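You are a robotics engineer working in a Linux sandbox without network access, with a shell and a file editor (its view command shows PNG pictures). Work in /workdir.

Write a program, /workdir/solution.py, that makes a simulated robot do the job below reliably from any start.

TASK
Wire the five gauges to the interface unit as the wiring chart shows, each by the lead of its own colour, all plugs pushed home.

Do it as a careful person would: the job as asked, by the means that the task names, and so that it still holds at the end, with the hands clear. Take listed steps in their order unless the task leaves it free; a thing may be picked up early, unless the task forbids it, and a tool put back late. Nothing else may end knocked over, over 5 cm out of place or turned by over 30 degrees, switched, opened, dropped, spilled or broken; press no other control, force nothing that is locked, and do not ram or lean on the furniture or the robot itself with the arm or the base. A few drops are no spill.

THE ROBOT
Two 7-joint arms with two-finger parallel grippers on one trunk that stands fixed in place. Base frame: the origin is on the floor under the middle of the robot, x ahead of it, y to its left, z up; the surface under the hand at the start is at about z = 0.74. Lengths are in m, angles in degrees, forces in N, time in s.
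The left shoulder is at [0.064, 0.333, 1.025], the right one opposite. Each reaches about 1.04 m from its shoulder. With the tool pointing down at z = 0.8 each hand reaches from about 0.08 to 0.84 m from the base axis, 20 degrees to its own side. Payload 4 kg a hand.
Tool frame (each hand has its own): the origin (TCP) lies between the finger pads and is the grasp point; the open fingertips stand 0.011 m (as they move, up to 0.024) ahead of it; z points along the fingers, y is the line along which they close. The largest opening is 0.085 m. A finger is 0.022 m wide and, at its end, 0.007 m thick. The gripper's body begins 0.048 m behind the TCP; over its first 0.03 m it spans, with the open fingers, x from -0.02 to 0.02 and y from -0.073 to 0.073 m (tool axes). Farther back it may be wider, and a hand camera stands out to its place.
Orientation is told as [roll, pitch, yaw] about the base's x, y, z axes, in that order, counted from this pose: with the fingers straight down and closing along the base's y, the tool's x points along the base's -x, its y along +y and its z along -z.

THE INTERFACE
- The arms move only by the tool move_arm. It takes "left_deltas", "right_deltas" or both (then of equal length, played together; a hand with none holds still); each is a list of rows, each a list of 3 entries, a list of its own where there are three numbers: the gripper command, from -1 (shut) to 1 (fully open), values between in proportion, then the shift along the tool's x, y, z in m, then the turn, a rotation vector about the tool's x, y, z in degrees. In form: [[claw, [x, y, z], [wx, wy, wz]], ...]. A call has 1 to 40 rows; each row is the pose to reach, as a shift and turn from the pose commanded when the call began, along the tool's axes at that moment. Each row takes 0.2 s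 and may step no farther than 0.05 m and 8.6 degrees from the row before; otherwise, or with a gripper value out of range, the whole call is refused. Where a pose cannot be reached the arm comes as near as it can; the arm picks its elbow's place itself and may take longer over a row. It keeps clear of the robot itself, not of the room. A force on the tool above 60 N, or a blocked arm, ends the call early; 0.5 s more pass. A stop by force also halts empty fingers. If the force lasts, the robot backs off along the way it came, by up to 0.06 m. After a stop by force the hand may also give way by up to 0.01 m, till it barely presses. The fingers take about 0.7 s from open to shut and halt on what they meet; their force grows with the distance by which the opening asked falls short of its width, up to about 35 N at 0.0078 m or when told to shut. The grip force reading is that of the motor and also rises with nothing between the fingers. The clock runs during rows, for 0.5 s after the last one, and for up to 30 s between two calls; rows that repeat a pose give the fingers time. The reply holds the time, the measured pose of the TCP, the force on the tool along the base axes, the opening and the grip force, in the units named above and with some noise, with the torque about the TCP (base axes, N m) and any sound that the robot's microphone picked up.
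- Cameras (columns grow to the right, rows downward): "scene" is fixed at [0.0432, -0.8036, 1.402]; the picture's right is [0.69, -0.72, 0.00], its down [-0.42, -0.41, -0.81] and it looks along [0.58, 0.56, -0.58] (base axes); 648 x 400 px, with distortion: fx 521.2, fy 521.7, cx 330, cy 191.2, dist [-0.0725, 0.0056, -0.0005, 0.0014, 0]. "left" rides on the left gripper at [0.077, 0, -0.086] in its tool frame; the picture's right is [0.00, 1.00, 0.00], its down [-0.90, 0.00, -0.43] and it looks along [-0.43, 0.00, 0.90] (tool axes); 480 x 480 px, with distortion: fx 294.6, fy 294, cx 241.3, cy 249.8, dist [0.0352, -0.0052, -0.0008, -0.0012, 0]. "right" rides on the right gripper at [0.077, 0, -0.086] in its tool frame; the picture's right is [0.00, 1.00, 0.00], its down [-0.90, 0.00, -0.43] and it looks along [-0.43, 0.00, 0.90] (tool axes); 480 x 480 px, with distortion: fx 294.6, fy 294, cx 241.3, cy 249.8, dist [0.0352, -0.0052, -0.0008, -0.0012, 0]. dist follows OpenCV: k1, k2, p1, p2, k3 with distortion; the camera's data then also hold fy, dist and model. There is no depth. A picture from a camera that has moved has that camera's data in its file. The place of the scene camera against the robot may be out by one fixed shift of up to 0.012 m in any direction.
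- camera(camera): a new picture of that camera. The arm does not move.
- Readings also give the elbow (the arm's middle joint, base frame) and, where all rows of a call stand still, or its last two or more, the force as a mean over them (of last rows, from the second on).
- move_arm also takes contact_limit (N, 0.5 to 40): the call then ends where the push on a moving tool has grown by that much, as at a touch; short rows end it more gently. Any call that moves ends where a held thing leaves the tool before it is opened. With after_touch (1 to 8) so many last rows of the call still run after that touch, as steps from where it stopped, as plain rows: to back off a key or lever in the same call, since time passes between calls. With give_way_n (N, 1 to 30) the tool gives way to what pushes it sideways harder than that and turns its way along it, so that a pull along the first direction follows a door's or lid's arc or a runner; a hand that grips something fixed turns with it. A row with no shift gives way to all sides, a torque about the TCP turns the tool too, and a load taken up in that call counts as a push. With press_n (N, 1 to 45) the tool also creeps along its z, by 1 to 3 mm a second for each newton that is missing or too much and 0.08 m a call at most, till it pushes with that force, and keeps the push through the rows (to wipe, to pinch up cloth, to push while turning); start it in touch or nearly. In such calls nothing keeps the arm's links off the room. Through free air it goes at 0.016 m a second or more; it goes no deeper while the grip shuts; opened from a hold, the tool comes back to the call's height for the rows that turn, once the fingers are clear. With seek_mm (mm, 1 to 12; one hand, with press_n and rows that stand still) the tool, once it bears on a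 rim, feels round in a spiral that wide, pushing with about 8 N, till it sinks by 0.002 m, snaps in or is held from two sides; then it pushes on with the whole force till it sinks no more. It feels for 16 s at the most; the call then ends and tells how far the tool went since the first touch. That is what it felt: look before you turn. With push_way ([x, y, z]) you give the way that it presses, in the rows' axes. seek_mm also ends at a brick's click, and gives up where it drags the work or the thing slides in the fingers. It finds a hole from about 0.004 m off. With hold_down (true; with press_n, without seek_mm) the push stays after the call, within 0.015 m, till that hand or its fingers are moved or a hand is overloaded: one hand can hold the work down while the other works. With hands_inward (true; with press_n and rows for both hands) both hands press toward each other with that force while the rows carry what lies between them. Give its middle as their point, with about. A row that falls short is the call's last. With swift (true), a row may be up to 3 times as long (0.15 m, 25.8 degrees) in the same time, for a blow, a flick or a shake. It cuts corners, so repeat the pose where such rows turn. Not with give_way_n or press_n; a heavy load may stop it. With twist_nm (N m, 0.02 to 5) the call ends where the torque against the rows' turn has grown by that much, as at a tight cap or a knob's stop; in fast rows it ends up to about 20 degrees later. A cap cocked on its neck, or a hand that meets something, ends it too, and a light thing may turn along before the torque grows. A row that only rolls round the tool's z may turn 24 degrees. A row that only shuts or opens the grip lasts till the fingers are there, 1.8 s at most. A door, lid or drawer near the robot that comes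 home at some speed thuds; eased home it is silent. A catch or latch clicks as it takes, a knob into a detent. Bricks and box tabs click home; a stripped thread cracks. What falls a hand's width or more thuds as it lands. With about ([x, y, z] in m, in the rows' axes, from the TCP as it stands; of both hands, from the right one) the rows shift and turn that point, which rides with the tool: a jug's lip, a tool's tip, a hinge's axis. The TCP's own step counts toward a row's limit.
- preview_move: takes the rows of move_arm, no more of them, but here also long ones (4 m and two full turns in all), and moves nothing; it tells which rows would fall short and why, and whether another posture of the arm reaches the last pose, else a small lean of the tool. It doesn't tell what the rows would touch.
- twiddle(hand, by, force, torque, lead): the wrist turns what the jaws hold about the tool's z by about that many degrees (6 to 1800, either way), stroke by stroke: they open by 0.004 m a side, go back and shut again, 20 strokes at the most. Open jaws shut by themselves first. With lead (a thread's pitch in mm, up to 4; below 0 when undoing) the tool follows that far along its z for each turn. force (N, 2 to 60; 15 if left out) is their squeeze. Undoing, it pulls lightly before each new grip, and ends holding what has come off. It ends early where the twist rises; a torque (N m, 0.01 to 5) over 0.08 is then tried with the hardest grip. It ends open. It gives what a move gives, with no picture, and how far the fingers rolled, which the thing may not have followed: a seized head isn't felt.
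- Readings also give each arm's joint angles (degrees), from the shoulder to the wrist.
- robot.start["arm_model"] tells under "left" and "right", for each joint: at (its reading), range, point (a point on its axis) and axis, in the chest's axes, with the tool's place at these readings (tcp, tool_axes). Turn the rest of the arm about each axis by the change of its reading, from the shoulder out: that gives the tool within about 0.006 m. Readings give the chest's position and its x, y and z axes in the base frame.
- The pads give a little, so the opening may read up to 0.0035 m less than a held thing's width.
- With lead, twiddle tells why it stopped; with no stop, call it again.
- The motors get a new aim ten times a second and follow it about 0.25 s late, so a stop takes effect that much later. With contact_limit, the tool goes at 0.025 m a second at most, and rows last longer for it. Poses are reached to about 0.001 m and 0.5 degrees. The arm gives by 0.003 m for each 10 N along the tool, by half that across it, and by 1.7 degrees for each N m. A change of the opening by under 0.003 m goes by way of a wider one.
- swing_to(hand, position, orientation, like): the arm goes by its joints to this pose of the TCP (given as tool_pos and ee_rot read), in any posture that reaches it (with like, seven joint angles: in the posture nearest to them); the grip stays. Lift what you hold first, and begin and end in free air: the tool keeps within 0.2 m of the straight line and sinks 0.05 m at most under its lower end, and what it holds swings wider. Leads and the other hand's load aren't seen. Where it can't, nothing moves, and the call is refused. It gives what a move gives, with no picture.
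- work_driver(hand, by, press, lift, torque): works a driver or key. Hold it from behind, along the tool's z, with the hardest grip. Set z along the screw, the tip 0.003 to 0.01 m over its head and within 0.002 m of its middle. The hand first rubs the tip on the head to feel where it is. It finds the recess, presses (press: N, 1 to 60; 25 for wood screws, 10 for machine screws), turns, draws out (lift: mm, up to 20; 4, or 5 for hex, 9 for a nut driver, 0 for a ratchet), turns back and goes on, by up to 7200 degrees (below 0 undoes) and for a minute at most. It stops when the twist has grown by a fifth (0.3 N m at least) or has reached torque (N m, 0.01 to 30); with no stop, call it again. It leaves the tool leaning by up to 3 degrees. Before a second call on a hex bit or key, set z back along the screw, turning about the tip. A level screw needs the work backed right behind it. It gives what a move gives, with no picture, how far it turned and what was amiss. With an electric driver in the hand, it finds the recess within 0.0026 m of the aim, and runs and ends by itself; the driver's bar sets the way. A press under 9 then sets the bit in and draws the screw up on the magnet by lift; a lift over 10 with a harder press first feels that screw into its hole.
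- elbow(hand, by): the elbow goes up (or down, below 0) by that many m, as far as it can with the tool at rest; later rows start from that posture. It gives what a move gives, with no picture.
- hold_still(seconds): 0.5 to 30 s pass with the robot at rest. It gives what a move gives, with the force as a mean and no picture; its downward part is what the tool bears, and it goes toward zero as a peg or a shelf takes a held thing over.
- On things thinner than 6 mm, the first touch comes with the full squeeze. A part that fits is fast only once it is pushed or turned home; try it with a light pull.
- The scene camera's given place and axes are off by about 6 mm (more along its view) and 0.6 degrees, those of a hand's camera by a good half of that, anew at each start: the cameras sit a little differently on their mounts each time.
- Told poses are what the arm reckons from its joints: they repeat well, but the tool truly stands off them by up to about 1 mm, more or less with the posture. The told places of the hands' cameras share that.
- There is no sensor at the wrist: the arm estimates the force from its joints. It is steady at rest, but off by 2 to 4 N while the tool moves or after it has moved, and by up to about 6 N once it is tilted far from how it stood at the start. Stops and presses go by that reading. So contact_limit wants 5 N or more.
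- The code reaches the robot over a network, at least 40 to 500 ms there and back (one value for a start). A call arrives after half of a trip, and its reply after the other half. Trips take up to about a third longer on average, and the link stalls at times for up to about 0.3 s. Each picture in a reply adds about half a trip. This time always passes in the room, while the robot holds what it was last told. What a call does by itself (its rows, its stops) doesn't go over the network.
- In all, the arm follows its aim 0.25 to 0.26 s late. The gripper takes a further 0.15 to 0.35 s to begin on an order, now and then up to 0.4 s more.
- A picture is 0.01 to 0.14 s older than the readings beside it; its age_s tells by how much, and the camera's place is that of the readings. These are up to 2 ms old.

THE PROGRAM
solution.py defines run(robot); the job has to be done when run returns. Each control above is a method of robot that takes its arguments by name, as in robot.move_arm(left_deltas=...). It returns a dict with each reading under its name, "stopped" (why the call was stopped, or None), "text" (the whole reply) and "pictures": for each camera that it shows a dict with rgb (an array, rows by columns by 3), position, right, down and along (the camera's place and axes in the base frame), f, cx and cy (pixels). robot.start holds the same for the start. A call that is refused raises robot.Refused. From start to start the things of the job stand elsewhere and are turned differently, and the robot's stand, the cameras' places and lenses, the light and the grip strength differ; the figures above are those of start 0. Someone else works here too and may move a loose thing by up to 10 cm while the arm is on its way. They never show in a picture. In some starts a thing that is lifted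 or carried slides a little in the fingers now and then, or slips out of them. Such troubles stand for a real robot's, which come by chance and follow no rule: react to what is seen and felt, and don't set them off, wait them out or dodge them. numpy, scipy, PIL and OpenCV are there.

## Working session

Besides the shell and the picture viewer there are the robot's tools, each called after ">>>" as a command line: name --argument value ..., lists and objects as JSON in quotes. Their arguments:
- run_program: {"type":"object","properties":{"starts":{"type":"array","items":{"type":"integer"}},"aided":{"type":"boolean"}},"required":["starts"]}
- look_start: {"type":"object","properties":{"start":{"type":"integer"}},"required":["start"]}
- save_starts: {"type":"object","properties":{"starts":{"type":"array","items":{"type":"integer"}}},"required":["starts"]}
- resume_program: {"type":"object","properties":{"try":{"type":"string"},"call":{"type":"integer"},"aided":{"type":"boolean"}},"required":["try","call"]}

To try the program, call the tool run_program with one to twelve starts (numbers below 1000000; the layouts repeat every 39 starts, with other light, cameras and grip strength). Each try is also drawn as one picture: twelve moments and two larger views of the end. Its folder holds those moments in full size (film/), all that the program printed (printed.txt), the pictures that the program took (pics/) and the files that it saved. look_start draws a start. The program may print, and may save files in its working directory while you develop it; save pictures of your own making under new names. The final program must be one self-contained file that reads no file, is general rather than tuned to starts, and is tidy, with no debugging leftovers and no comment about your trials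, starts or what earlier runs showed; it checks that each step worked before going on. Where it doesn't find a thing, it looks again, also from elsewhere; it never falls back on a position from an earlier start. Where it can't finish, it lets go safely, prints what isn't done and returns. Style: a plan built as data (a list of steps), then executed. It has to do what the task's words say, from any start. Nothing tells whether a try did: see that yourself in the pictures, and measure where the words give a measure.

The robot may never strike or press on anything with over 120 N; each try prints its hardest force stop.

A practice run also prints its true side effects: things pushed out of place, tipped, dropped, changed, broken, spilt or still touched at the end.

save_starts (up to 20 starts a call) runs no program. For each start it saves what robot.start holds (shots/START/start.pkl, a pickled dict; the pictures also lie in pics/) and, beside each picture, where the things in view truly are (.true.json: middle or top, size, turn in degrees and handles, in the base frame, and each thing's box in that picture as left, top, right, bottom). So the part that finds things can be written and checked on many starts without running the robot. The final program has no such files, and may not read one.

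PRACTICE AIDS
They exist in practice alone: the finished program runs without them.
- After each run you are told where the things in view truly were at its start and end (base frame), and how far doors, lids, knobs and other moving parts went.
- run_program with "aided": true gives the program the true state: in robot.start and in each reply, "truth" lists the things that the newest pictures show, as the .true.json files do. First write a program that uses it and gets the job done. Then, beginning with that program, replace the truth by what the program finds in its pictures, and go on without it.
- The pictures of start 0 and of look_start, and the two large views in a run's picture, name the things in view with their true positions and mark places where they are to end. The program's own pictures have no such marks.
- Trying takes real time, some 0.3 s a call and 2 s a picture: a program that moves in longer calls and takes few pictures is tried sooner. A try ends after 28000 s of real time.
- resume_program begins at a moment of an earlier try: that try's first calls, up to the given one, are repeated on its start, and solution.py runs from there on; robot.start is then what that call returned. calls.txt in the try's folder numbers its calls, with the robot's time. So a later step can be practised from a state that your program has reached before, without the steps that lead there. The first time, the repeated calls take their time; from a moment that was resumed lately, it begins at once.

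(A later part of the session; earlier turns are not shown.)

```bash
cd /workdir && ls && cat src/10_head.py src/20_view.py && cat src/70_job.py
```

```text
__pycache__
dev
mk.sh
pics
runs
shots
solution.py
src
start0
v
"""Wire five gauges to the interface unit as the wiring chart shows.

The right hand does the work, guided by its own camera.  It finds the sockets,
calibrates the camera on them, reads the chart and builds a list of steps, one
for each plug, which it then works off and finally inspects.
"""
import functools
import itertools
from dataclasses import dataclass, field, replace

import cv2
import numpy as np
from scipy import ndimage, optimize
from scipy.spatial.transform import Rotation

# Sizes of the things (m).  Lengths along a plug count from the middle of its body.
BENCH_ABOUT = 0.74
SOCKET_HEIGHT = 0.034
RING_INNER = 0.0074
BODY_RADIUS, BODY_HALF = 0.007, 0.014
BOOT_RADIUS, BOOT_END_RADIUS, BOOT_END = 0.0045, 0.003, -0.0235
PIN_TIP = 0.023
HOME_WITHIN = 0.003
CABLE_RADIUS, CABLE_LENGTH = 0.002, 0.46

# The hand.
FULL_OPENING, PICK_OPENING, TIGHT_OPENING = 0.085, 0.024, 0.018
FINGER_HALF_WIDTH = 0.011
WORK_LEAN, LEAST_LEAN, MOST_LEAN = 15.0, 7.0, 32.0
LEAST_YAW, MOST_YAW = -100.0, 160.0
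TIP_DROP = 0.0274      # of the fingertips under the TCP, at the working lean
GRIP_BEHIND = 0.008    # of the TCP behind the middle of a plug
GRIP_DEPTH = 0.0225    # of a held plug's middle ahead of the TCP, at most
CLEAR_ROWS = 262       # of the hand's pictures, in which no finger shows
CARRY_HEIGHT = 0.096   # of the TCP over the bench, with a plug clear of the others
SAFE_HEIGHT = 0.2      # of the TCP over the bench, clear of all things
SHOULDER, ARM_LENGTH, HAND_LENGTH = np.array([0.064, -0.333, 1.025]), 0.72, 0.305

# Share of red, green and blue in each lead's colour, after balancing on the bench.
HUES = {
    "red": (0.57, 0.22, 0.21),
    "green": (0.23, 0.47, 0.30),
    "blue": (0.20, 0.28, 0.52),
    "yellow": (0.48, 0.37, 0.15),
}
COLOURS = (*HUES, "white")
SURE = 0.68   # the score above which a find on the bench is surely a plug

UP = np.array([0.0, 0.0, 1.0])
TOOL_DOWN = np.diag([-1.0, 1.0, -1.0])


class Setback(Exception):
    """A step did not work out."""


def unit(vector):
    return vector / (np.linalg.norm(vector, axis=-1, keepdims=True) + 1e-12)


def wrap(degrees):
    return (degrees + 180.0) % 360.0 - 180.0


def bearing(yaw, pitch=0.0):
    """Unit vectors with this heading and rise, in degrees."""
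    yaw, pitch = np.broadcast_arrays(np.radians(yaw), np.radians(pitch))
    return np.stack([np.cos(yaw) * np.cos(pitch), np.sin(yaw) * np.cos(pitch), np.sin(pitch)], -1)


def tool_axes(yaw, lean, roll=0.0):
    """Tool axes with the fingers leaning forward by `lean` along the heading `yaw`."""
    return Rotation.from_euler("xyz", [roll, -lean, yaw], degrees=True).as_matrix() @ TOOL_DOWN


def heading(vector):
    return float(np.degrees(np.arctan2(vector[1], vector[0])))


def in_reach(position, axes):
    return np.linalg.norm(position - HAND_LENGTH * axes[:, 2] - SHOULDER) < ARM_LENGTH


def peaks(score, least, spacing, most):
    """Indices of the highest local maxima of a score map, best first."""
    found = np.argwhere((score >= least) & (score == ndimage.maximum_filter(score, spacing)))
    return found[np.argsort(-score[tuple(found.T)])][:most]


def best_fit(rate, begin, freedoms, first_count=15):
    """Coarse-to-fine search for the best rated pose; each freedom is the farthest change to try.

    `rate` takes poses and the half-width in pixels across which to feel for edges.
    """
    pose = np.asarray(begin, float)
    for count, span, blur in ((first_count, 1.0, 2.0), (9, 0.25, 1.2), (9, 0.08, 0.8)):
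        trials = np.array(list(itertools.product(np.linspace(-span, span, count), repeat=len(freedoms))))
        poses = pose + trials @ np.array(freedoms)
        scores = rate(poses, blur)
        pose = poses[scores.argmax()]
    return pose, float(scores.max())


# ---------------------------------------------------------------- camera and hand

class View:
    """One picture of the hand camera, placed with the calibrated mount error."""

    def __init__(self, picture, mount_error):
        self.rgb = np.asarray(picture["rgb"], np.float32)
        self.told_position = np.array(picture["position"], float)
        self.told_axes = np.array([picture[k] for k in ("right", "down", "along")], float).T
        self.focal = np.array([picture["f"], picture.get("fy", picture["f"])])
        self.middle = np.array([picture["cx"], picture["cy"]])
        self.distortion = np.array(picture.get("dist", np.zeros(5)), float)
        self.place(mount_error)

    def place(self, mount_error):
        self.position = self.told_position + self.told_axes @ mount_error[:3]
        self.axes = self.told_axes @ Rotation.from_rotvec(mount_error[3:]).as_matrix()

    def project(self, points):
        local = (points - self.position) @ self.axes
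        depth = np.maximum(local[..., 2], 1e-3)
        x, y = np.clip(local[..., 0] / depth, -1.5, 1.5), np.clip(local[..., 1] / depth, -1.5, 1.5)
        k1, k2, p1, p2, k3 = self.distortion
        r2 = x * x + y * y
        gain = 1 + r2 * (k1 + r2 * (k2 + r2 * k3))
        bent = [x * gain + 2 * p1 * x * y + p2 * (r2 + 2 * x * x),
                y * gain + 2 * p2 * x * y + p1 * (r2 + 2 * y * y)]
        return np.stack(bent, -1) * self.focal + self.middle

    def at_pixels(self, pixels, image=None):
        """Colours at these pixels; nan outside the picture."""
        flat = pixels.reshape(-1, 2).astype(np.float32)
        grid = np.pad(flat, ((0, -len(flat) % 1024), (0, 0))).reshape(-1, 1024, 2)
        colours = cv2.remap(self.rgb if image is None else image, grid, None, cv2.INTER_LINEAR,
                            borderValue=(np.nan,) * 3)
        return colours.reshape(-1, 3)[:len(flat)].reshape(*pixels.shape[:-1], 3)

    def at(self, points):
        return self.at_pixels(self.project(points))

    def clear_at(self, points):
        """Colours of these points; nan also in the rows where the fingers show."""
        return self.at_pixels(self.project(points), self.rgb[:CLEAR_ROWS])

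    def edge(self, pixels, across):
        """By what ratio each colour brightens across these pixels, as a logarithm."""
        return np.nan_to_num(np.log((self.at_pixels(pixels + across) + 25) / (self.at_pixels(pixels - across) + 25)))


class Hand:
    """One arm, moved through poses in the base frame."""

    def __init__(self, robot, side):
        self.robot, self.side = robot, side
        self.snaps = self.pops = 0   # plugs heard to go home, and to come out
        self.read(robot.start)
        self.aim, self.aim_axes, self.aim_weight = self.position, self.axes, 100
        self.width = min(self.opening, FULL_OPENING)
        self.mount_error = np.zeros(6)
        view = View(robot.start["pictures"][side], self.mount_error)
        self.camera_offset = self.axes.T @ (view.position - self.position)
        self.camera_axes = self.axes.T @ view.axes

    def read(self, reply):
        self.position = np.array(reply[self.side + "_tool_pos"])
        turn = Rotation.from_euler("xyz", reply[self.side + "_ee_rot"], degrees=True)
        self.axes = turn.as_matrix() @ TOOL_DOWN
        self.force = np.array(reply[self.side + "_wrist_force"])
        self.opening = reply[self.side + "_opening"]
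        self.joints = reply[self.side + "_joint angles"]
        self.stopped = reply["stopped"]
        self.listen(reply)

    def listen(self, reply):
        heard = str(reply.get("heard"))
        self.snaps += heard.count("snap")
        self.pops += heard.count("pop")

    def follow_reading(self):
        """Draw the reckoned commanded pose toward the measured one, as a running mean."""
        self.aim_weight += 1
        turn = Rotation.from_matrix(self.aim_axes.T @ self.axes).as_rotvec()
        self.aim = self.aim + (self.position - self.aim) / self.aim_weight
        self.aim_axes = self.aim_axes @ Rotation.from_rotvec(turn / self.aim_weight).as_matrix()

    def play(self, poses, touching=False, **options):
        """One call through these poses; true if the hand got there.  When touching it may lag behind."""
        claw = 2 * self.width / FULL_OPENING - 1
        rows = [[claw, (self.aim_axes.T @ (position - self.aim)).tolist(),
                 Rotation.from_matrix(self.aim_axes.T @ axes).as_rotvec(degrees=True).tolist()]
                for position, axes in poses]
        self.read(self.robot.move_arm(**{self.side + "_deltas": rows}, **options))
        self.aim, self.aim_axes = poses[-1]
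        near = np.linalg.norm(self.position - self.aim) < 0.006 and np.abs(self.axes - self.aim_axes).max() < 0.06
        arrived = not self.stopped and (near or touching)
        if not arrived:
            self.aim_weight = 0
        if not (arrived and touching):
            self.follow_reading()
        return arrived

    def travel(self, waypoints, step=0.04, rest=0, **options):
        """Straight lines through (position, axes) waypoints; true if the hand got there."""
        poses = [(self.aim, self.aim_axes)]
        for position, axes in waypoints:
            begin, begin_axes = poses[-1]
            shift = np.asarray(position, float) - begin
            turn = Rotation.from_matrix(begin_axes.T @ axes).as_rotvec()
            count = int(max(np.linalg.norm(shift) / step, np.linalg.norm(turn) / np.radians(8))) + 1
            poses += [(begin + shift * part, begin_axes @ Rotation.from_rotvec(turn * part).as_matrix())
                      for part in np.arange(1, count + 1) / count]
        poses = poses[1:] + poses[-1:] * rest
        return all(self.play(poses[k:k + 40], **options) for k in range(0, len(poses), 40))

    def move(self, position, axes=None, **options):
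        if not self.travel([(position, self.aim_axes if axes is None else axes)], **options):
            raise Setback(self.stopped or "the arm fell short")

    def feel(self, position):
        """Go slowly toward a position, as far as nothing resists; true if the hand got there."""
        return self.travel([(position, self.aim_axes)], step=0.003, rest=1, touching=True, contact_limit=7)

    def haul(self, waypoints):
        """Go through waypoints unless a cable holds the hand back; true if it got there."""
        return self.travel(waypoints, step=0.03, rest=2, contact_limit=6)

    def grip(self, width):
        self.width = width
        self.play([(self.aim, self.aim_axes)], touching=True)

    def swing(self, position, lean, like):
        self.read(self.robot.swing_to(hand=self.side, position=list(position),
                                      orientation=[0, -lean, 0], like=list(like)))
        self.aim, self.aim_axes, self.aim_weight = np.array(position), tool_axes(0, lean), 20
        if self.stopped:
            self.aim_weight = 0
            self.follow_reading()

    def look(self):
        reply = self.robot.camera(camera=self.side)
        self.listen(reply)
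        return View(reply["pictures"][self.side], self.mount_error)

    def look_from(self, eye, yaw=0.0, lean=0.0):
        """Bring the camera to `eye` and take a picture."""
        axes = tool_axes(yaw, lean)
        self.move(np.asarray(eye) - axes @ self.camera_offset, axes, rest=1)
        return self.look()

    def look_down(self, target, height, tilt, lean):
        """Look at a point from `tilt` degrees before its plumb line, or more slantwise if that is out of reach."""
        for more in range(0, 31, 3):
            eye = target + height * np.array([-np.tan(np.radians(tilt + more)), 0, 1])
            axes = tool_axes(0, lean + more)
            if in_reach(eye - axes @ self.camera_offset, axes):
                break
        return self.look_from(eye, 0, lean + more)

    def pose_in(self, view):
        """The tool's pose at the moment of a picture."""
        axes = view.told_axes @ self.camera_axes.T
        return view.told_position - axes @ self.camera_offset, axes


# ---------------------------------------------------------------- the job

@dataclass
class Step:
    """An entry of a plan: the name of an action of the job, and what it acts on."""
    action: str
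    subjects: tuple = ()


@dataclass
class Load:
    """The plug that the hand has taken for a socket, in the tool's axes; firm if held by its body, pin ahead."""
    socket: Socket
    middle: np.ndarray
    axis: np.ndarray
    firm: bool

    def plug(self, position, axes):
        centred = (1, not self.firm, 1)
        axis = unit(axes @ (self.axis * centred))
        return Plug(self.socket.colour, position + axes @ (self.middle * centred), heading(axis),
                    np.degrees(np.arcsin(axis[2])))


PREPARATION = [Step(action) for action in
               ("make_room", "sight_fingers", "find_boxes", "read_wiring", "feel_bench", "learn_marks")]
RECOVERY = [Step(action) for action in ("set_aside", "let_go", "rise")]
MOST_TRIES, MOST_PLANS = 10, 90


class Job:
    def __init__(self, robot):
        self.hand, self.idle_hand = Hand(robot, "right"), Hand(robot, "left")
        self.troubles = (Setback, robot.Refused)
        self.gauges = Panel("gauge frame", 0.055, 0.0121, False, 0.28, ((0.0, 0.062), (0.03, 0.16)))
        self.interface = Panel("interface unit", 0.041, 0.011, True, 0.212, ((0.0, 0.072),))
        self.panels = (self.gauges, self.interface)
        self.bench, self.bench_doubt = BENCH_ABOUT, 0.01
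        self.sightings, self.fingers, self.close_views, self.marks = [], None, {}, {}
        self.sockets, self.areas, self.load = [], [], None
        self.up_to_date = False   # whether the last review still tells how things are
        self.plan_holds = True

    def attempt(self, step):
        try:
            getattr(self, step.action)(*step.subjects)
        except self.troubles as trouble:
            print(step.action, *step.subjects, "-", trouble)
            return False
        return True

    def execute(self, plan):
        """Work off a list of steps till one fails or finds things changed; true if all went as planned."""
        self.plan_holds = True
        for step in plan:
            if not self.attempt(step):
                self.plan_holds = self.up_to_date = False
                for remedy in RECOVERY:
                    self.attempt(remedy)
            if not self.plan_holds:
                break
        return self.plan_holds

    # ------------------------------------------------------------ preparation

    def make_room(self):
        self.idle_hand.move([0.33, 0.30, 1.10], tool_axes(20, 0))
        self.keep_posture()

    def keep_posture(self):
        """Have the wrist bent the way that leaves it room to turn to both sides."""
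        if self.hand.joints[5] > 0:
            self.hand.move([0.52, -0.35, 1.02], tool_axes(0, 50))
            self.hand.swing([0.52, -0.35, 1.02], 50, like=[-76, 31, -96, 133, -76, -35, -93])

    def sight_fingers(self):
        self.hand.grip(0.0)
        view = self.hand.look()
        self.fingers = finger_sighting(view, *self.hand.pose_in(view))

    def calibrate(self):
< truncated lines 361-478 >
...s it best."""
        seen, found, self.areas = [], {}, []
        for place in ((0.16, 0), (-0.16, 0), (0, 0.1), (-0.33, 0.03), (0.33, 0.03)):
            self.areas.append(self.map_bench(*place))
            seen += [(plug, self.areas[-1]) for plug in self.loose_plugs(self.areas[-1], wanted)]
            seen.sort(key=lambda pair: 0.3 * abs(pair[0].middle[1] - pair[1].view.position[1]) - pair[0].score)
            found = {colour: [] for colour in wanted}
            for plug, area in seen:
                same = found[plug.colour]
                if len(same) < wanted[plug.colour] and all(plug.apart(other) > 0.012 for other, _ in same):
                    same.append((plug, area))
            if len(self.areas) > 1 and all(sum(plug.score > SURE for plug, _ in found[colour]) == count
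                                           for colour, count in wanted.items()):
                break
        return found

    def survey(self):
        """Give each empty socket the loose plug of its colour that lies on its side."""
        empty = {}
        for socket in self.sockets:
            socket.plug = None
            if not socket.filled:
                empty.setdefault(socket.colour, []).append(socket)
        found = self.find_loose_plugs({colour: len(empty[colour]) for colour in empty}) if empty else {}
        for colour in filter(found.get, found):
            ways = [[plug.apart(socket.goal) ** 2 for socket in empty[colour]] for plug, _ in found[colour]]
            for row, column in zip(*optimize.linear_sum_assignment(ways)):
                (plug, area), socket = found[colour][row], empty[colour][column]
                if socket.tries < MOST_TRIES:
                    socket.plug = replace(plug, clutter=area.clutter(plug))

    def review(self):
        """Look at both boxes and the bench.  The plan holds if all is as it expects."""
        expected = {socket: socket.plug for socket in self.sockets if socket.plug and not socket.filled}
        for panel in reversed(self.panels):
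            self.inspect(panel, self.follow(panel))
        self.survey()
        self.up_to_date = True
        self.plan_holds = not self.doubtful() and all(
            socket in expected and socket.plug and socket.plug.apart(expected[socket]) < 0.01
            and socket.plug.clutter < 0.5 for socket in self.sockets if not socket.filled)

    def doubtful(self):
        """The filled sockets whose plugs may not be home, by what was seen and heard; the likeliest first."""
        filled = [socket for socket in self.sockets if socket.filled]
        unlatched = len(filled) > self.hand.snaps - self.hand.pops
        return sorted((socket for socket in filled if socket.pressed_at < self.hand.pops
                       and socket.out > (-0.002 if unlatched else HOME_WITHIN)), key=lambda socket: -socket.out)

    def plan(self):
        """The steps that remain."""
        review = Step("review")
        if not self.up_to_date:
            return [review]
        steps = [step for socket in self.doubtful()[:1] for step in (Step("press", (socket,)), review)]
        order = best_order(self.sockets)
        for number, socket in enumerate(order):
            for other in order[number + 1:]:
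                if shutting_in(socket, other.plug) > 0.4 and other.tries < 3:
                    steps += [Step("take", (other,)), Step("set_aside"), review]
            steps += [Step("take", (socket,)), Step("carry", (socket,)), Step("insert", (socket,)), review]
        missing = [socket for socket in self.sockets if not socket.filled and socket.tries < MOST_TRIES]
        return steps or [Step("search", (socket,)) for socket in missing[:1]]

    def search(self, socket):
        """Look along the bench from close by for a plug that the maps do not show."""
        socket.tries += 3
        middle = (self.gauges.hole(0) + self.interface.hole(4)) / 2 - SOCKET_HEIGHT * UP
        for back, aside in itertools.product((0.08, 0.25), (0.0, -0.12, 0.12, -0.24, 0.24, -0.4)):
            spot = middle + (-back, aside + 0.005 * socket.tries, 0)
            area = self.map_closely(spot)
            for plug in self.loose_plugs(area, [socket.colour])[:1]:
                socket.plug = plug
                return

    # ------------------------------------------------------------ handling a plug

    def rise(self):
        """Go up clear of all things, slipping sideways out of any cable that has caught a finger."""
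        hand, height = self.hand, self.bench + SAFE_HEIGHT
        for aside in (0.0, 0.06, -0.12, 0.18):
            if hand.aim[2] > height - 0.005:
                return
            x, y, z = hand.aim + (0, aside * (hand.aim[2] > self.bench + CARRY_HEIGHT), 0)
            hand.haul([((x, y, z), hand.aim_axes), ((x - 0.01, y, height), hand.aim_axes)])
        hand.move([*hand.aim[:2], height])

    def stand_clear(self):
        self.rise()
        self.hand.move([0.45, self.hand.aim[1], self.bench + 0.28], tool_axes(0, WORK_LEAN))

    def let_go(self):
        if self.hand.width == 0:
            self.hand.grip(self.hand.opening + 0.01)
        self.load = None

    def map_closely(self, spot):
        self.rise()
        return BenchMap(self.hand.look_down(spot, 0.275, 7, 4), self.bench, self.panels, spot, 0.15)

    def take(self, socket):
        """Look at the plug that is meant for a socket from straight above, and grasp it."""
        socket.tries += 1
        area = self.map_closely(socket.plug.middle)
        near = [plug for plug in self.loose_plugs(area, [socket.colour]) if plug.apart(socket.plug) < 0.025]
        plug = min(near, key=lambda plug: plug.apart(socket.plug) / 0.05 - plug.score, default=socket.plug)
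        if area.share(plug.colour, plug.middle + patch((-0.008, 0, 0.008), (-0.005, 0, 0.005), plug.yaw)) < 0.2:
            raise Setback("the plug is no longer where it lay")
        others = [other for other in self.loose_plugs(area, COLOURS) if other.apart(plug) > 0.01 and other.score > SURE]
        plug = fit_plug(area.view, plug, along=0.006, across=0.004, yaw=14)
        grasp = plan_grasp(area, plug, self.blocks(others), self.bench, socket.tried)
        socket.tried.append(grasp)
        plug, grasp = self.approach(plug, grasp)
        self.close_on(grasp)
        self.check_hold(socket, plug, grasp)

    def approach(self, plug, grasp):
        """Come down over a grasp, and correct it by a last look."""
        hand = self.hand
        hand.width = grasp.width
        hand.move(grasp.position + 0.16 * UP - (0.015, 0, 0), tool_axes(grasp.yaw, WORK_LEAN))
        hand.move(grasp.position + 0.06 * UP, rest=1)
        if not grasp.on_body or grasp.reverse:
            return plug, grasp
        close = fit_plug(hand.look(), plug, along=0.007, across=0.005, yaw=8)
        if close.score < 0.2:
            raise Setback("the plug is no longer where it lay")
        return close, replace(grasp, position=grasp.position + close.middle - plug.middle,
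                              yaw=grasp.yaw + wrap(close.yaw - plug.yaw))

    def close_on(self, grasp):
        hand = self.hand
        hand.width = grasp.entry_width
        hand.move(grasp.on_the_way() + 0.05 * UP, tool_axes(grasp.yaw, WORK_LEAN), rest=2)
        if any(grasp.entry):
            hand.feel(grasp.on_the_way())
        if hand.width < grasp.width:
            hand.feel(grasp.on_the_way(aside=0))
            hand.grip(grasp.width)
        hand.feel(grasp.position)
        if hand.position[2] > grasp.position[2] + 0.0015:
            hand.move(hand.position + 0.0015 * UP)
        hand.grip(0.0)

    def check_hold(self, socket, plug, grasp):
        """Keep a hold on the plug alone; with a cable in the fingers, only draw the plug out into the open."""
        hand = self.hand
        if hand.opening < 0.0008:
            raise Setback("the fingers closed on nothing")
        if grasp.on_body != (hand.opening > 3 * CABLE_RADIUS):
            raise Setback("the fingers closed on something else")
        ahead = bearing(grasp.yaw + 180 * grasp.reverse)
        if not grasp.on_body:
            self.draw(-0.07 * unit(ahead + 0.4 * socket.panel.inward), lift=0.022)
            raise Setback("the plug had to be drawn out by its cable")
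        firm = not grasp.reverse and abs(hand.opening - 2 * BODY_RADIUS) < 0.0015
        self.load = Load(socket, hand.axes.T @ (plug.middle - hand.position), hand.axes.T @ ahead, firm)
        if firm and cable_caught(self.sight_load(), self.load.plug(hand.position, hand.axes)):
            socket.tried.append(grasp)
            self.draw(-0.045 * ahead, lift=0.005)
            raise Setback("another cable lay between the fingers")
        if any(grasp.entry):
            hand.move(grasp.on_the_way(0.5, 0.5) + 0.006 * UP, step=0.01, touching=True)

    def draw(self, shift, lift):
        hand = self.hand
        hand.haul([(hand.aim + part * shift + lift * UP, hand.aim_axes) for part in (0.15, 1.0)])
        self.let_go()

    def sight_load(self):
        """Measure how the plug sits in the fingers; gives the picture."""
        view = self.hand.look()
        position, axes = self.hand.pose_in(view)
        plug = self.load.plug(position, axes)
        plug.middle = slide_in_sight(view, plug.middle, axes[:, 2], position + GRIP_DEPTH * axes[:, 2])
        plug = fit_plug(view, plug, along=0.011, across=0.0015, pitch=28)
        if plug.score > 0.28:
            self.load.middle, self.load.axis = axes.T @ (plug.middle - position), axes.T @ plug.axis
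        return view

    def home_pose(self):
        """The pose of the hand when its plug is home, which has to be before the fingers meet the box."""
        load, goal = self.load, self.load.socket.goal
        axes = tool_axes(goal.yaw, np.clip(np.degrees(np.arcsin(load.axis[2])), LEAST_LEAN, MOST_LEAN))
        position = goal.middle + PIN_TIP * goal.axis - axes @ ((load.middle + PIN_TIP * load.axis) * (1, 0, 1))
        fingertip = position + axes @ (-FINGER_HALF_WIDTH, 0, 0.025)
        if not load.firm or load.socket.panel.gap(fingertip) < 0.0015 or abs((axes @ load.axis)[2]) > 0.1:
            raise Setback("the plug has to be laid down and taken anew")
        return position, axes

    def way_out(self):
        """Waypoints that draw the plug away from the boxes and lift it over the other leads."""
        hand = self.hand
        plug = self.load.plug(hand.aim, hand.aim_axes)
        nearest = min(self.panels, key=lambda panel: panel.gap(plug.middle))
        back = -max(0.0, 0.09 - nearest.gap(plug.middle)) * nearest.inward
        lifted = np.r_[hand.aim[:2], self.bench + CARRY_HEIGHT]
        return [(hand.aim + 0.3 * back + 0.003 * UP, hand.aim_axes), (lifted + 0.3 * back, hand.aim_axes),
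                (lifted + back, hand.aim_axes)]

    def set_aside(self):
        """Lay the plug that is held on a free place, turned toward the sockets."""
        hand = self.hand
        if self.load is None or hand.opening < 0.0008:
            return
        plug = self.load.plug(hand.aim, hand.aim_axes)
        yaw = heading(hand.aim_axes[:, 2])
        axes = tool_axes(np.clip(wrap(yaw - plug.yaw - 30) + 30, LEAST_YAW, min(MOST_YAW, yaw + 170)), WORK_LEAN)
        place = free_place(self.areas, plug, self.load.socket, self.panels) - axes @ self.load.middle
        if not hand.haul([*self.way_out(), ([*place[:2], self.bench + CARRY_HEIGHT], axes)]):
            hand.haul([(hand.aim + 0.02 * unit(self.load.socket.plug.middle - hand.aim) * (1, 1, 0), hand.aim_axes)])
        hand.feel([*hand.aim[:2], self.bench + TIP_DROP + 0.002])
        self.let_go()

    def carry(self, socket):
        """Carry the plug over the other leads to its socket, and look at both once more."""
        hand, panel = self.hand, socket.panel
        home, axes = self.home_pose()
        over = np.r_[home[:2], self.bench + CARRY_HEIGHT]
        way = [*self.way_out(), (over - 0.08 * panel.inward, axes), (over - 0.022 * panel.inward, axes)]
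        if not hand.haul(way) or hand.opening < 0.011:
            raise Setback("the plug was lost or caught on the way")
        view = self.sight_load()
        if panel is self.interface:
            shift, score = check_panel(view, panel)
            if score < 0.13 or np.abs(shift).max() > 0.002:
                raise Setback("the interface unit has moved")

    def push(self, home, inward, gentle):
        """Push the held plug toward home till it snaps in or bears hard; true if it went all the way."""
        hand, free, snaps = self.hand, self.hand.force, self.hand.snaps
        for number in range(8):
            hand.move(home + 0.003 * (number - 1) * inward, step=0.002, rest=1, touching=True)
            short, force = (home - hand.position) @ inward, (free - hand.force) @ inward
            if hand.snaps > snaps or short < -0.006 or force > (10.5 if gentle and short > 0.0065 else 17):
                break
        hand.move(hand.position, step=0.004, touching=True)
        return hand.snaps > snaps or short < 0.0015

    def insert(self, socket):
        """Push the plug home; where the pin misses the hole, feel for it above and below."""
        hand, inward = self.hand, socket.panel.inward
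        home, axes = self.home_pose()
        for rise, gentle in ((0.0, True), (0.0025, True), (-0.0025, True), (0.005, True), (-0.005, True), (0.0, False)):
            aim = home + rise * UP
            hand.move(aim - 0.019 * inward, axes, step=0.01, rest=2)
            if self.push(aim, inward, gentle):
                socket.filled, socket.pressed_at = True, -1
                self.let_go()
                return
            hand.move(aim - 0.019 * inward, step=0.005)
        raise Setback("the pin did not find the hole")

    def press(self, socket):
        """Take hold of a plug that stands out of its socket and push it home."""
        hand, goal = self.hand, socket.goal
        socket.pressed_at = hand.pops
        home = goal.middle - GRIP_BEHIND * goal.axis + (TIP_DROP - BODY_RADIUS) * UP
        position = home - socket.out * goal.axis
        hand.width = PICK_OPENING
        hand.move([*position[:2], self.bench + SAFE_HEIGHT] - 0.01 * goal.axis, tool_axes(goal.yaw, WORK_LEAN))
        hand.move(position + 0.04 * UP, rest=1)
        hand.feel(position)
        hand.grip(0.0)
        if abs(hand.opening - 2 * BODY_RADIUS) > 0.005:
            socket.filled = False
            raise Setback("the socket is empty")
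        self.push(home, goal.axis, gentle=False)
        self.let_go()


def run(robot):
    job = Job(robot)
    if not any(job.execute(PREPARATION) for _ in range(3)):
        print("Not done: no gauge is wired.")
        return
    for _ in range(MOST_PLANS):
        plan = job.plan()
        if not plan:
            break
        job.execute(plan)
    job.execute([Step("stand_clear")])
    for socket in job.sockets:
        if not socket.filled or socket.out > HOME_WITHIN:
            print("Not done:", socket)
```

```bash
cd /workdir && cat src/60_grasp.py
```

```text
# ---------------------------------------------------------------- where to grasp

@dataclass
class Block:
    """Something in the hand's way, as an upright box, and what it costs to touch it."""
    middle: np.ndarray
    yaw: float
    half_length: float
    half_width: float
    top: float
    cost: float

    def depth(self, points):
        offset = points - self.middle
        return np.min([self.half_length - np.abs(offset @ bearing(self.yaw)),
                       self.half_width - np.abs(offset @ bearing(self.yaw + 90)), self.top - points[..., 2]], 0)


@dataclass
class Grasp:
    """Among other cables the fingers come down at `entry` from the grasp, and plough them off the plug."""
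    position: np.ndarray
    yaw: float
    width: float
    entry: tuple   # ahead and to the left
    on_body: bool
    reverse: bool
    cost: float = 0.0

    @property
    def entry_width(self):
        return 0.0 if self.entry[0] > 0 else self.width

    def is_like(self, other):
        return (self.entry[0] > 0) == (other.entry[0] > 0) and np.linalg.norm(self.position - other.position) < 0.015

    def on_the_way(self, ahead=1, aside=1):
        """The position with these parts of the entry still to go."""
        shift = np.multiply(self.entry, (ahead, aside)) @ bearing([self.yaw, self.yaw + 90])
        return self.position + shift + 0.0008 * any(self.entry) * UP


@functools.lru_cache(None)
def hand_hull(width):
    """Points on the outside of the gripper and its camera at this opening, in the tool's axes."""
    half = width / 2
    corners = [(0.011, half + 0.007, 0.025), (0.011, half + 0.014, 0.0), (0.014, half + 0.031, -0.027),
               (0.014, 0.067, -0.07), (0.03, 0.03, -0.09), (0.04, 0.0, -0.09), (0.02, 0.0, -0.048),
               (0.02, half + 0.01, -0.018), (0.011, half, -0.012), (0.011, half, 0.025)]
    edge = np.concatenate([np.linspace(*pair, 3, endpoint=False) for pair in zip(corners, np.roll(corners, -1, 0))])
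    camera = list(itertools.product((0.06, 0.11), (-0.025, 0.025), (-0.075, -0.12)))
    return np.concatenate([camera, *(edge * (x, y, 1) for x in (-1, 0, 1) for y in (-1, 1))])


def crowding(blocks, position, axes, width):
    """The cost of having the hand at this pose."""
    points = position + hand_hull(width) @ axes.T
    return sum(block.cost * np.clip(block.depth(points).max() / 0.002 + 1, 0, 3)
               for block in blocks if block.depth(position) > -0.08)


def grasp_cost(area, grasp, blocks):
    """How likely the fingers meet something, or tread on another cable, or catch one between them."""
    def cables(position, along, reach):
        return 30 * area.share("others", position + patch(np.arange(*along, 0.002), np.linspace(-reach, reach, 21), grasp.yaw))

    axes = tool_axes(grasp.yaw, WORK_LEAN)
    poses = [(grasp.position, grasp.width)]
    cost = cables(grasp.position, (-0.016, 0.021), grasp.width / 2 + 0.01)
    if any(grasp.entry):
        poses += [(grasp.on_the_way(), grasp.entry_width), (grasp.on_the_way(aside=0), grasp.width)]
        cost = (0.15 * cost + 0.08 * cables(grasp.position, (0.023, 0.034), BODY_RADIUS)
                + cables(grasp.on_the_way(), (-0.012, 0.02), grasp.entry_width / 2 + 0.009))
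    return cost + max(crowding(blocks, position, axes, width) + 9 * (not in_reach(position, axes)) for position, width in poses)


def plan_grasp(area, plug, blocks, bench, tried):
    """The best way to take a plug.  Where none serves for plugging it in, one to move it to a better place."""
    cable = area.cable(plug)
    area.mark_others(plug, cable)
    holds = [(plug.middle, plug.yaw, True, 0.0)]
    for k in range(3, len(cable) - 2, 2):
        if area.share(plug.colour, cable[k - 2:k + 3]) > 0.7:
            holds.append((cable[k], heading(cable[k - 2] - cable[k + 2]), False, 2.5 + 0.04 * k))
    # Ways of closing in: skew, opening, entry and cost.
    straight = [(skew, PICK_OPENING + 0.0004 * abs(skew), (0, 0), 0.05 * abs(skew)) for skew in (0, -15, 15, -30, 30)]
    straight += [(0, TIGHT_OPENING, (0, 0), 0.7)]
    ploughing = [(0, PICK_OPENING, (0.04, aside), 0.5 + 25 * abs(aside)) for aside in np.arange(-0.024, 0.025, 0.003)]
    ploughing += [(0, PICK_OPENING, (ahead, 0), 0.2 - 10 * ahead) for ahead in (-0.012, -0.02)]
    grasps = []
    for (point, course, on_body, cost), reverse in itertools.product(holds, (False, True)):
        for skew, width, entry, effort in straight + ploughing * (on_body and not reverse):
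            yaw = wrap(course + skew + 180 * reverse)
            if LEAST_YAW <= yaw <= MOST_YAW:
                position = np.r_[point[:2], bench + TIP_DROP + 0.0003] - GRIP_BEHIND * on_body * bearing(yaw)
                grasp = Grasp(position, yaw, width - 0.008 * (not on_body), entry, on_body, reverse)
                repeats = sum(grasp.is_like(other) for other in tried)
                grasp.cost = cost + effort + grasp_cost(area, grasp, blocks) + 2.0 * reverse * on_body + 1.5 * repeats
                grasps.append(grasp)
    best = min(grasps, key=lambda grasp: grasp.cost)
    if grasp_cost(area, best, blocks) > 12:
        raise Setback("the fingers have no room at the plug")
    return best


def free_place(areas, plug, socket, panels):
    """A bare place near by to lay a plug down: well before the boxes, and within its cable's reach."""
    anchors = (plug, socket.plug, socket.mate.plug or socket.mate.goal)
    room = np.r_[patch(np.arange(-0.03, 0.026, 0.003), np.arange(-0.026, 0.027, 0.002), 0),
                 patch(np.arange(-0.06, -0.03, 0.002), np.arange(-0.006, 0.007, 0.002), 0)]
    places, costs = [], []
    for area in areas:
        spots = area.points[::8, ::8].reshape(-1, 3)
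        before = np.min([(panel.middle - spots) @ panel.inward for panel in panels], 0)
        lead, own, seen = (area.share(layer, spots[:, None] + room) for layer in ("lead", plug.colour, "seen"))
        to_hand, to_origin, to_other_end = (np.linalg.norm((spots - anchor.middle)[:, :2], axis=1) for anchor in anchors)
        excess = np.clip([0.1 - before, before - 0.24, 0.03 - to_origin, to_other_end - 0.34], 0, None).sum(0)
        places.append(spots)
        costs.append(20 * lead - 14 * own - 5 * seen + 9 * to_hand + 3 * to_origin + 60 * excess)
    return np.concatenate(places)[np.concatenate(costs).argmin()]


# ---------------------------------------------------------------- in what order

@dataclass(eq=False)
class Socket:
    """A socket, the colour of the lead that belongs in it, and how far the work on it has come."""
    colour: str
    panel: Panel
    index: int
    mate: "Socket" = None   # where the lead's other end belongs
    plug: Plug = None     # the loose plug that is meant for it
    tries: int = 0
    tried: list = field(default_factory=list)   # the grasps made for it so far
    ring: float = 0.0     # how clearly its ring shows when bare
    filled: bool = False
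    out: float = 0.0      # how far its plug is seen to stand out from home
    pressed_at: int = -1  # how many plugs had been heard to come out when it was last pressed in

    @property
    def goal(self):
        return Plug(self.colour, self.panel.hole(self.index) - BODY_HALF * self.panel.inward, self.panel.yaw)

    def __str__(self):
        return f"{self.colour} plug in socket {self.index + 1} of the {self.panel.name}"


def cable_course(first, second):
    """About where a lead comes to lie between its two plugs."""
    part = np.linspace(0, 1, 40)[:, None]
    begin, end = (plug.middle + BOOT_END * plug.axis for plug in (first, second))
    bulge = np.arange(0.02, 0.4, 0.01)[:, None, None]
    courses = (begin + (end - begin) * part ** 2 * (3 - 2 * part)
               - 3 * bulge * part * (1 - part) * (first.axis * (1 - part) + second.axis * part))
    return courses[np.abs(np.linalg.norm(np.diff(courses, axis=1), axis=-1).sum(1) - CABLE_LENGTH).argmin()]


def covering(course, plug):
    """How much a cable on this course hinders taking a plug, by lying on it or across its cable."""
    along, across = ((course - plug.middle) @ bearing([plug.yaw, plug.yaw + 90]).T).T
    to_plug, to_cable = np.hypot(along, across).min(), np.hypot(along - along.clip(-0.2, 0), across).min()
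    return float(0.8 * np.exp(-(to_plug / 0.035) ** 2) + 0.4 * np.exp(-(to_cable / 0.025) ** 2))


def shutting_in(socket, plug):
    """How likely a loose plug is out of the fingers' reach once this socket is filled."""
    offset = socket.panel.hole(socket.index) - plug.middle
    return float(np.exp(-(offset @ socket.panel.right / 0.036) ** 2)
                 * np.clip((0.09 - abs(offset @ socket.panel.inward)) / 0.035, 0, 1))


def harms(socket, waiting, mate_is_loose):
    """How much harder each waiting socket's plug gets to grasp by filling this one."""
    mate, goal = socket.mate, socket.goal
    course = cable_course(goal, mate.plug)[:18] if mate_is_loose else cable_course(goal, mate.goal)
    harm = {other: (1 + other.plug.clutter) * covering(course, other.plug) + 3 * shutting_in(socket, other.plug)
            for other in waiting}
    if mate_is_loose:
        sides = (mate.plug.middle - [socket.plug.middle, goal.middle]) @ socket.panel.right
        harm[mate] += 0.4 * (sides.prod() < 0) + np.clip(mate.plug.apart(goal) / 0.1 - 3, 0, 1.5)
    return harm


def cheapest_order(sockets):
    """The least harm with which the loose plugs go into their sockets, and the order of sockets for that."""
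    waiting = tuple(socket for socket in sockets if socket.plug)
    harm = functools.lru_cache(None)(harms)
    shut = {(other, socket): shutting_in(other, socket.plug) for other in sockets for socket in waiting}

    @functools.lru_cache(None)
    def finish(left):
        urgency = {socket: 0.1 * socket.plug.clutter + 0.04 * (socket.mate not in left) + 0.1 * socket.tries
                   + 0.5 * sum(shut[other, socket] for other in sockets if other not in left) for socket in left}
        options = []
        for socket in left:
            rest = tuple(other for other in left if other is not socket)
            cost, order = finish(rest)
            cost += sum(harm(socket, waiting, socket.mate in rest)[other] + urgency[other] for other in rest)
            options.append((cost, [socket, *order]))
        return min(options, key=lambda option: option[0], default=(0.0, []))

    return finish(waiting)


def best_order(sockets):
    """The order in which the fewest plugs get buried; a lead's two plugs trade sockets where that helps."""
    cost, order = cheapest_order(sockets)
    for socket in sockets[::2]:
        plugs = socket.plug, socket.mate.plug
        if all(plugs):
            socket.mate.plug, socket.plug = plugs
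            traded = cheapest_order(sockets)
            if traded[0] < cost - 24 * socket.goal.apart(socket.mate.goal) ** 2:   # a trade leaves a loop in the lead
                cost, order = traded
            else:
                socket.plug, socket.mate.plug = plugs
    return order
```

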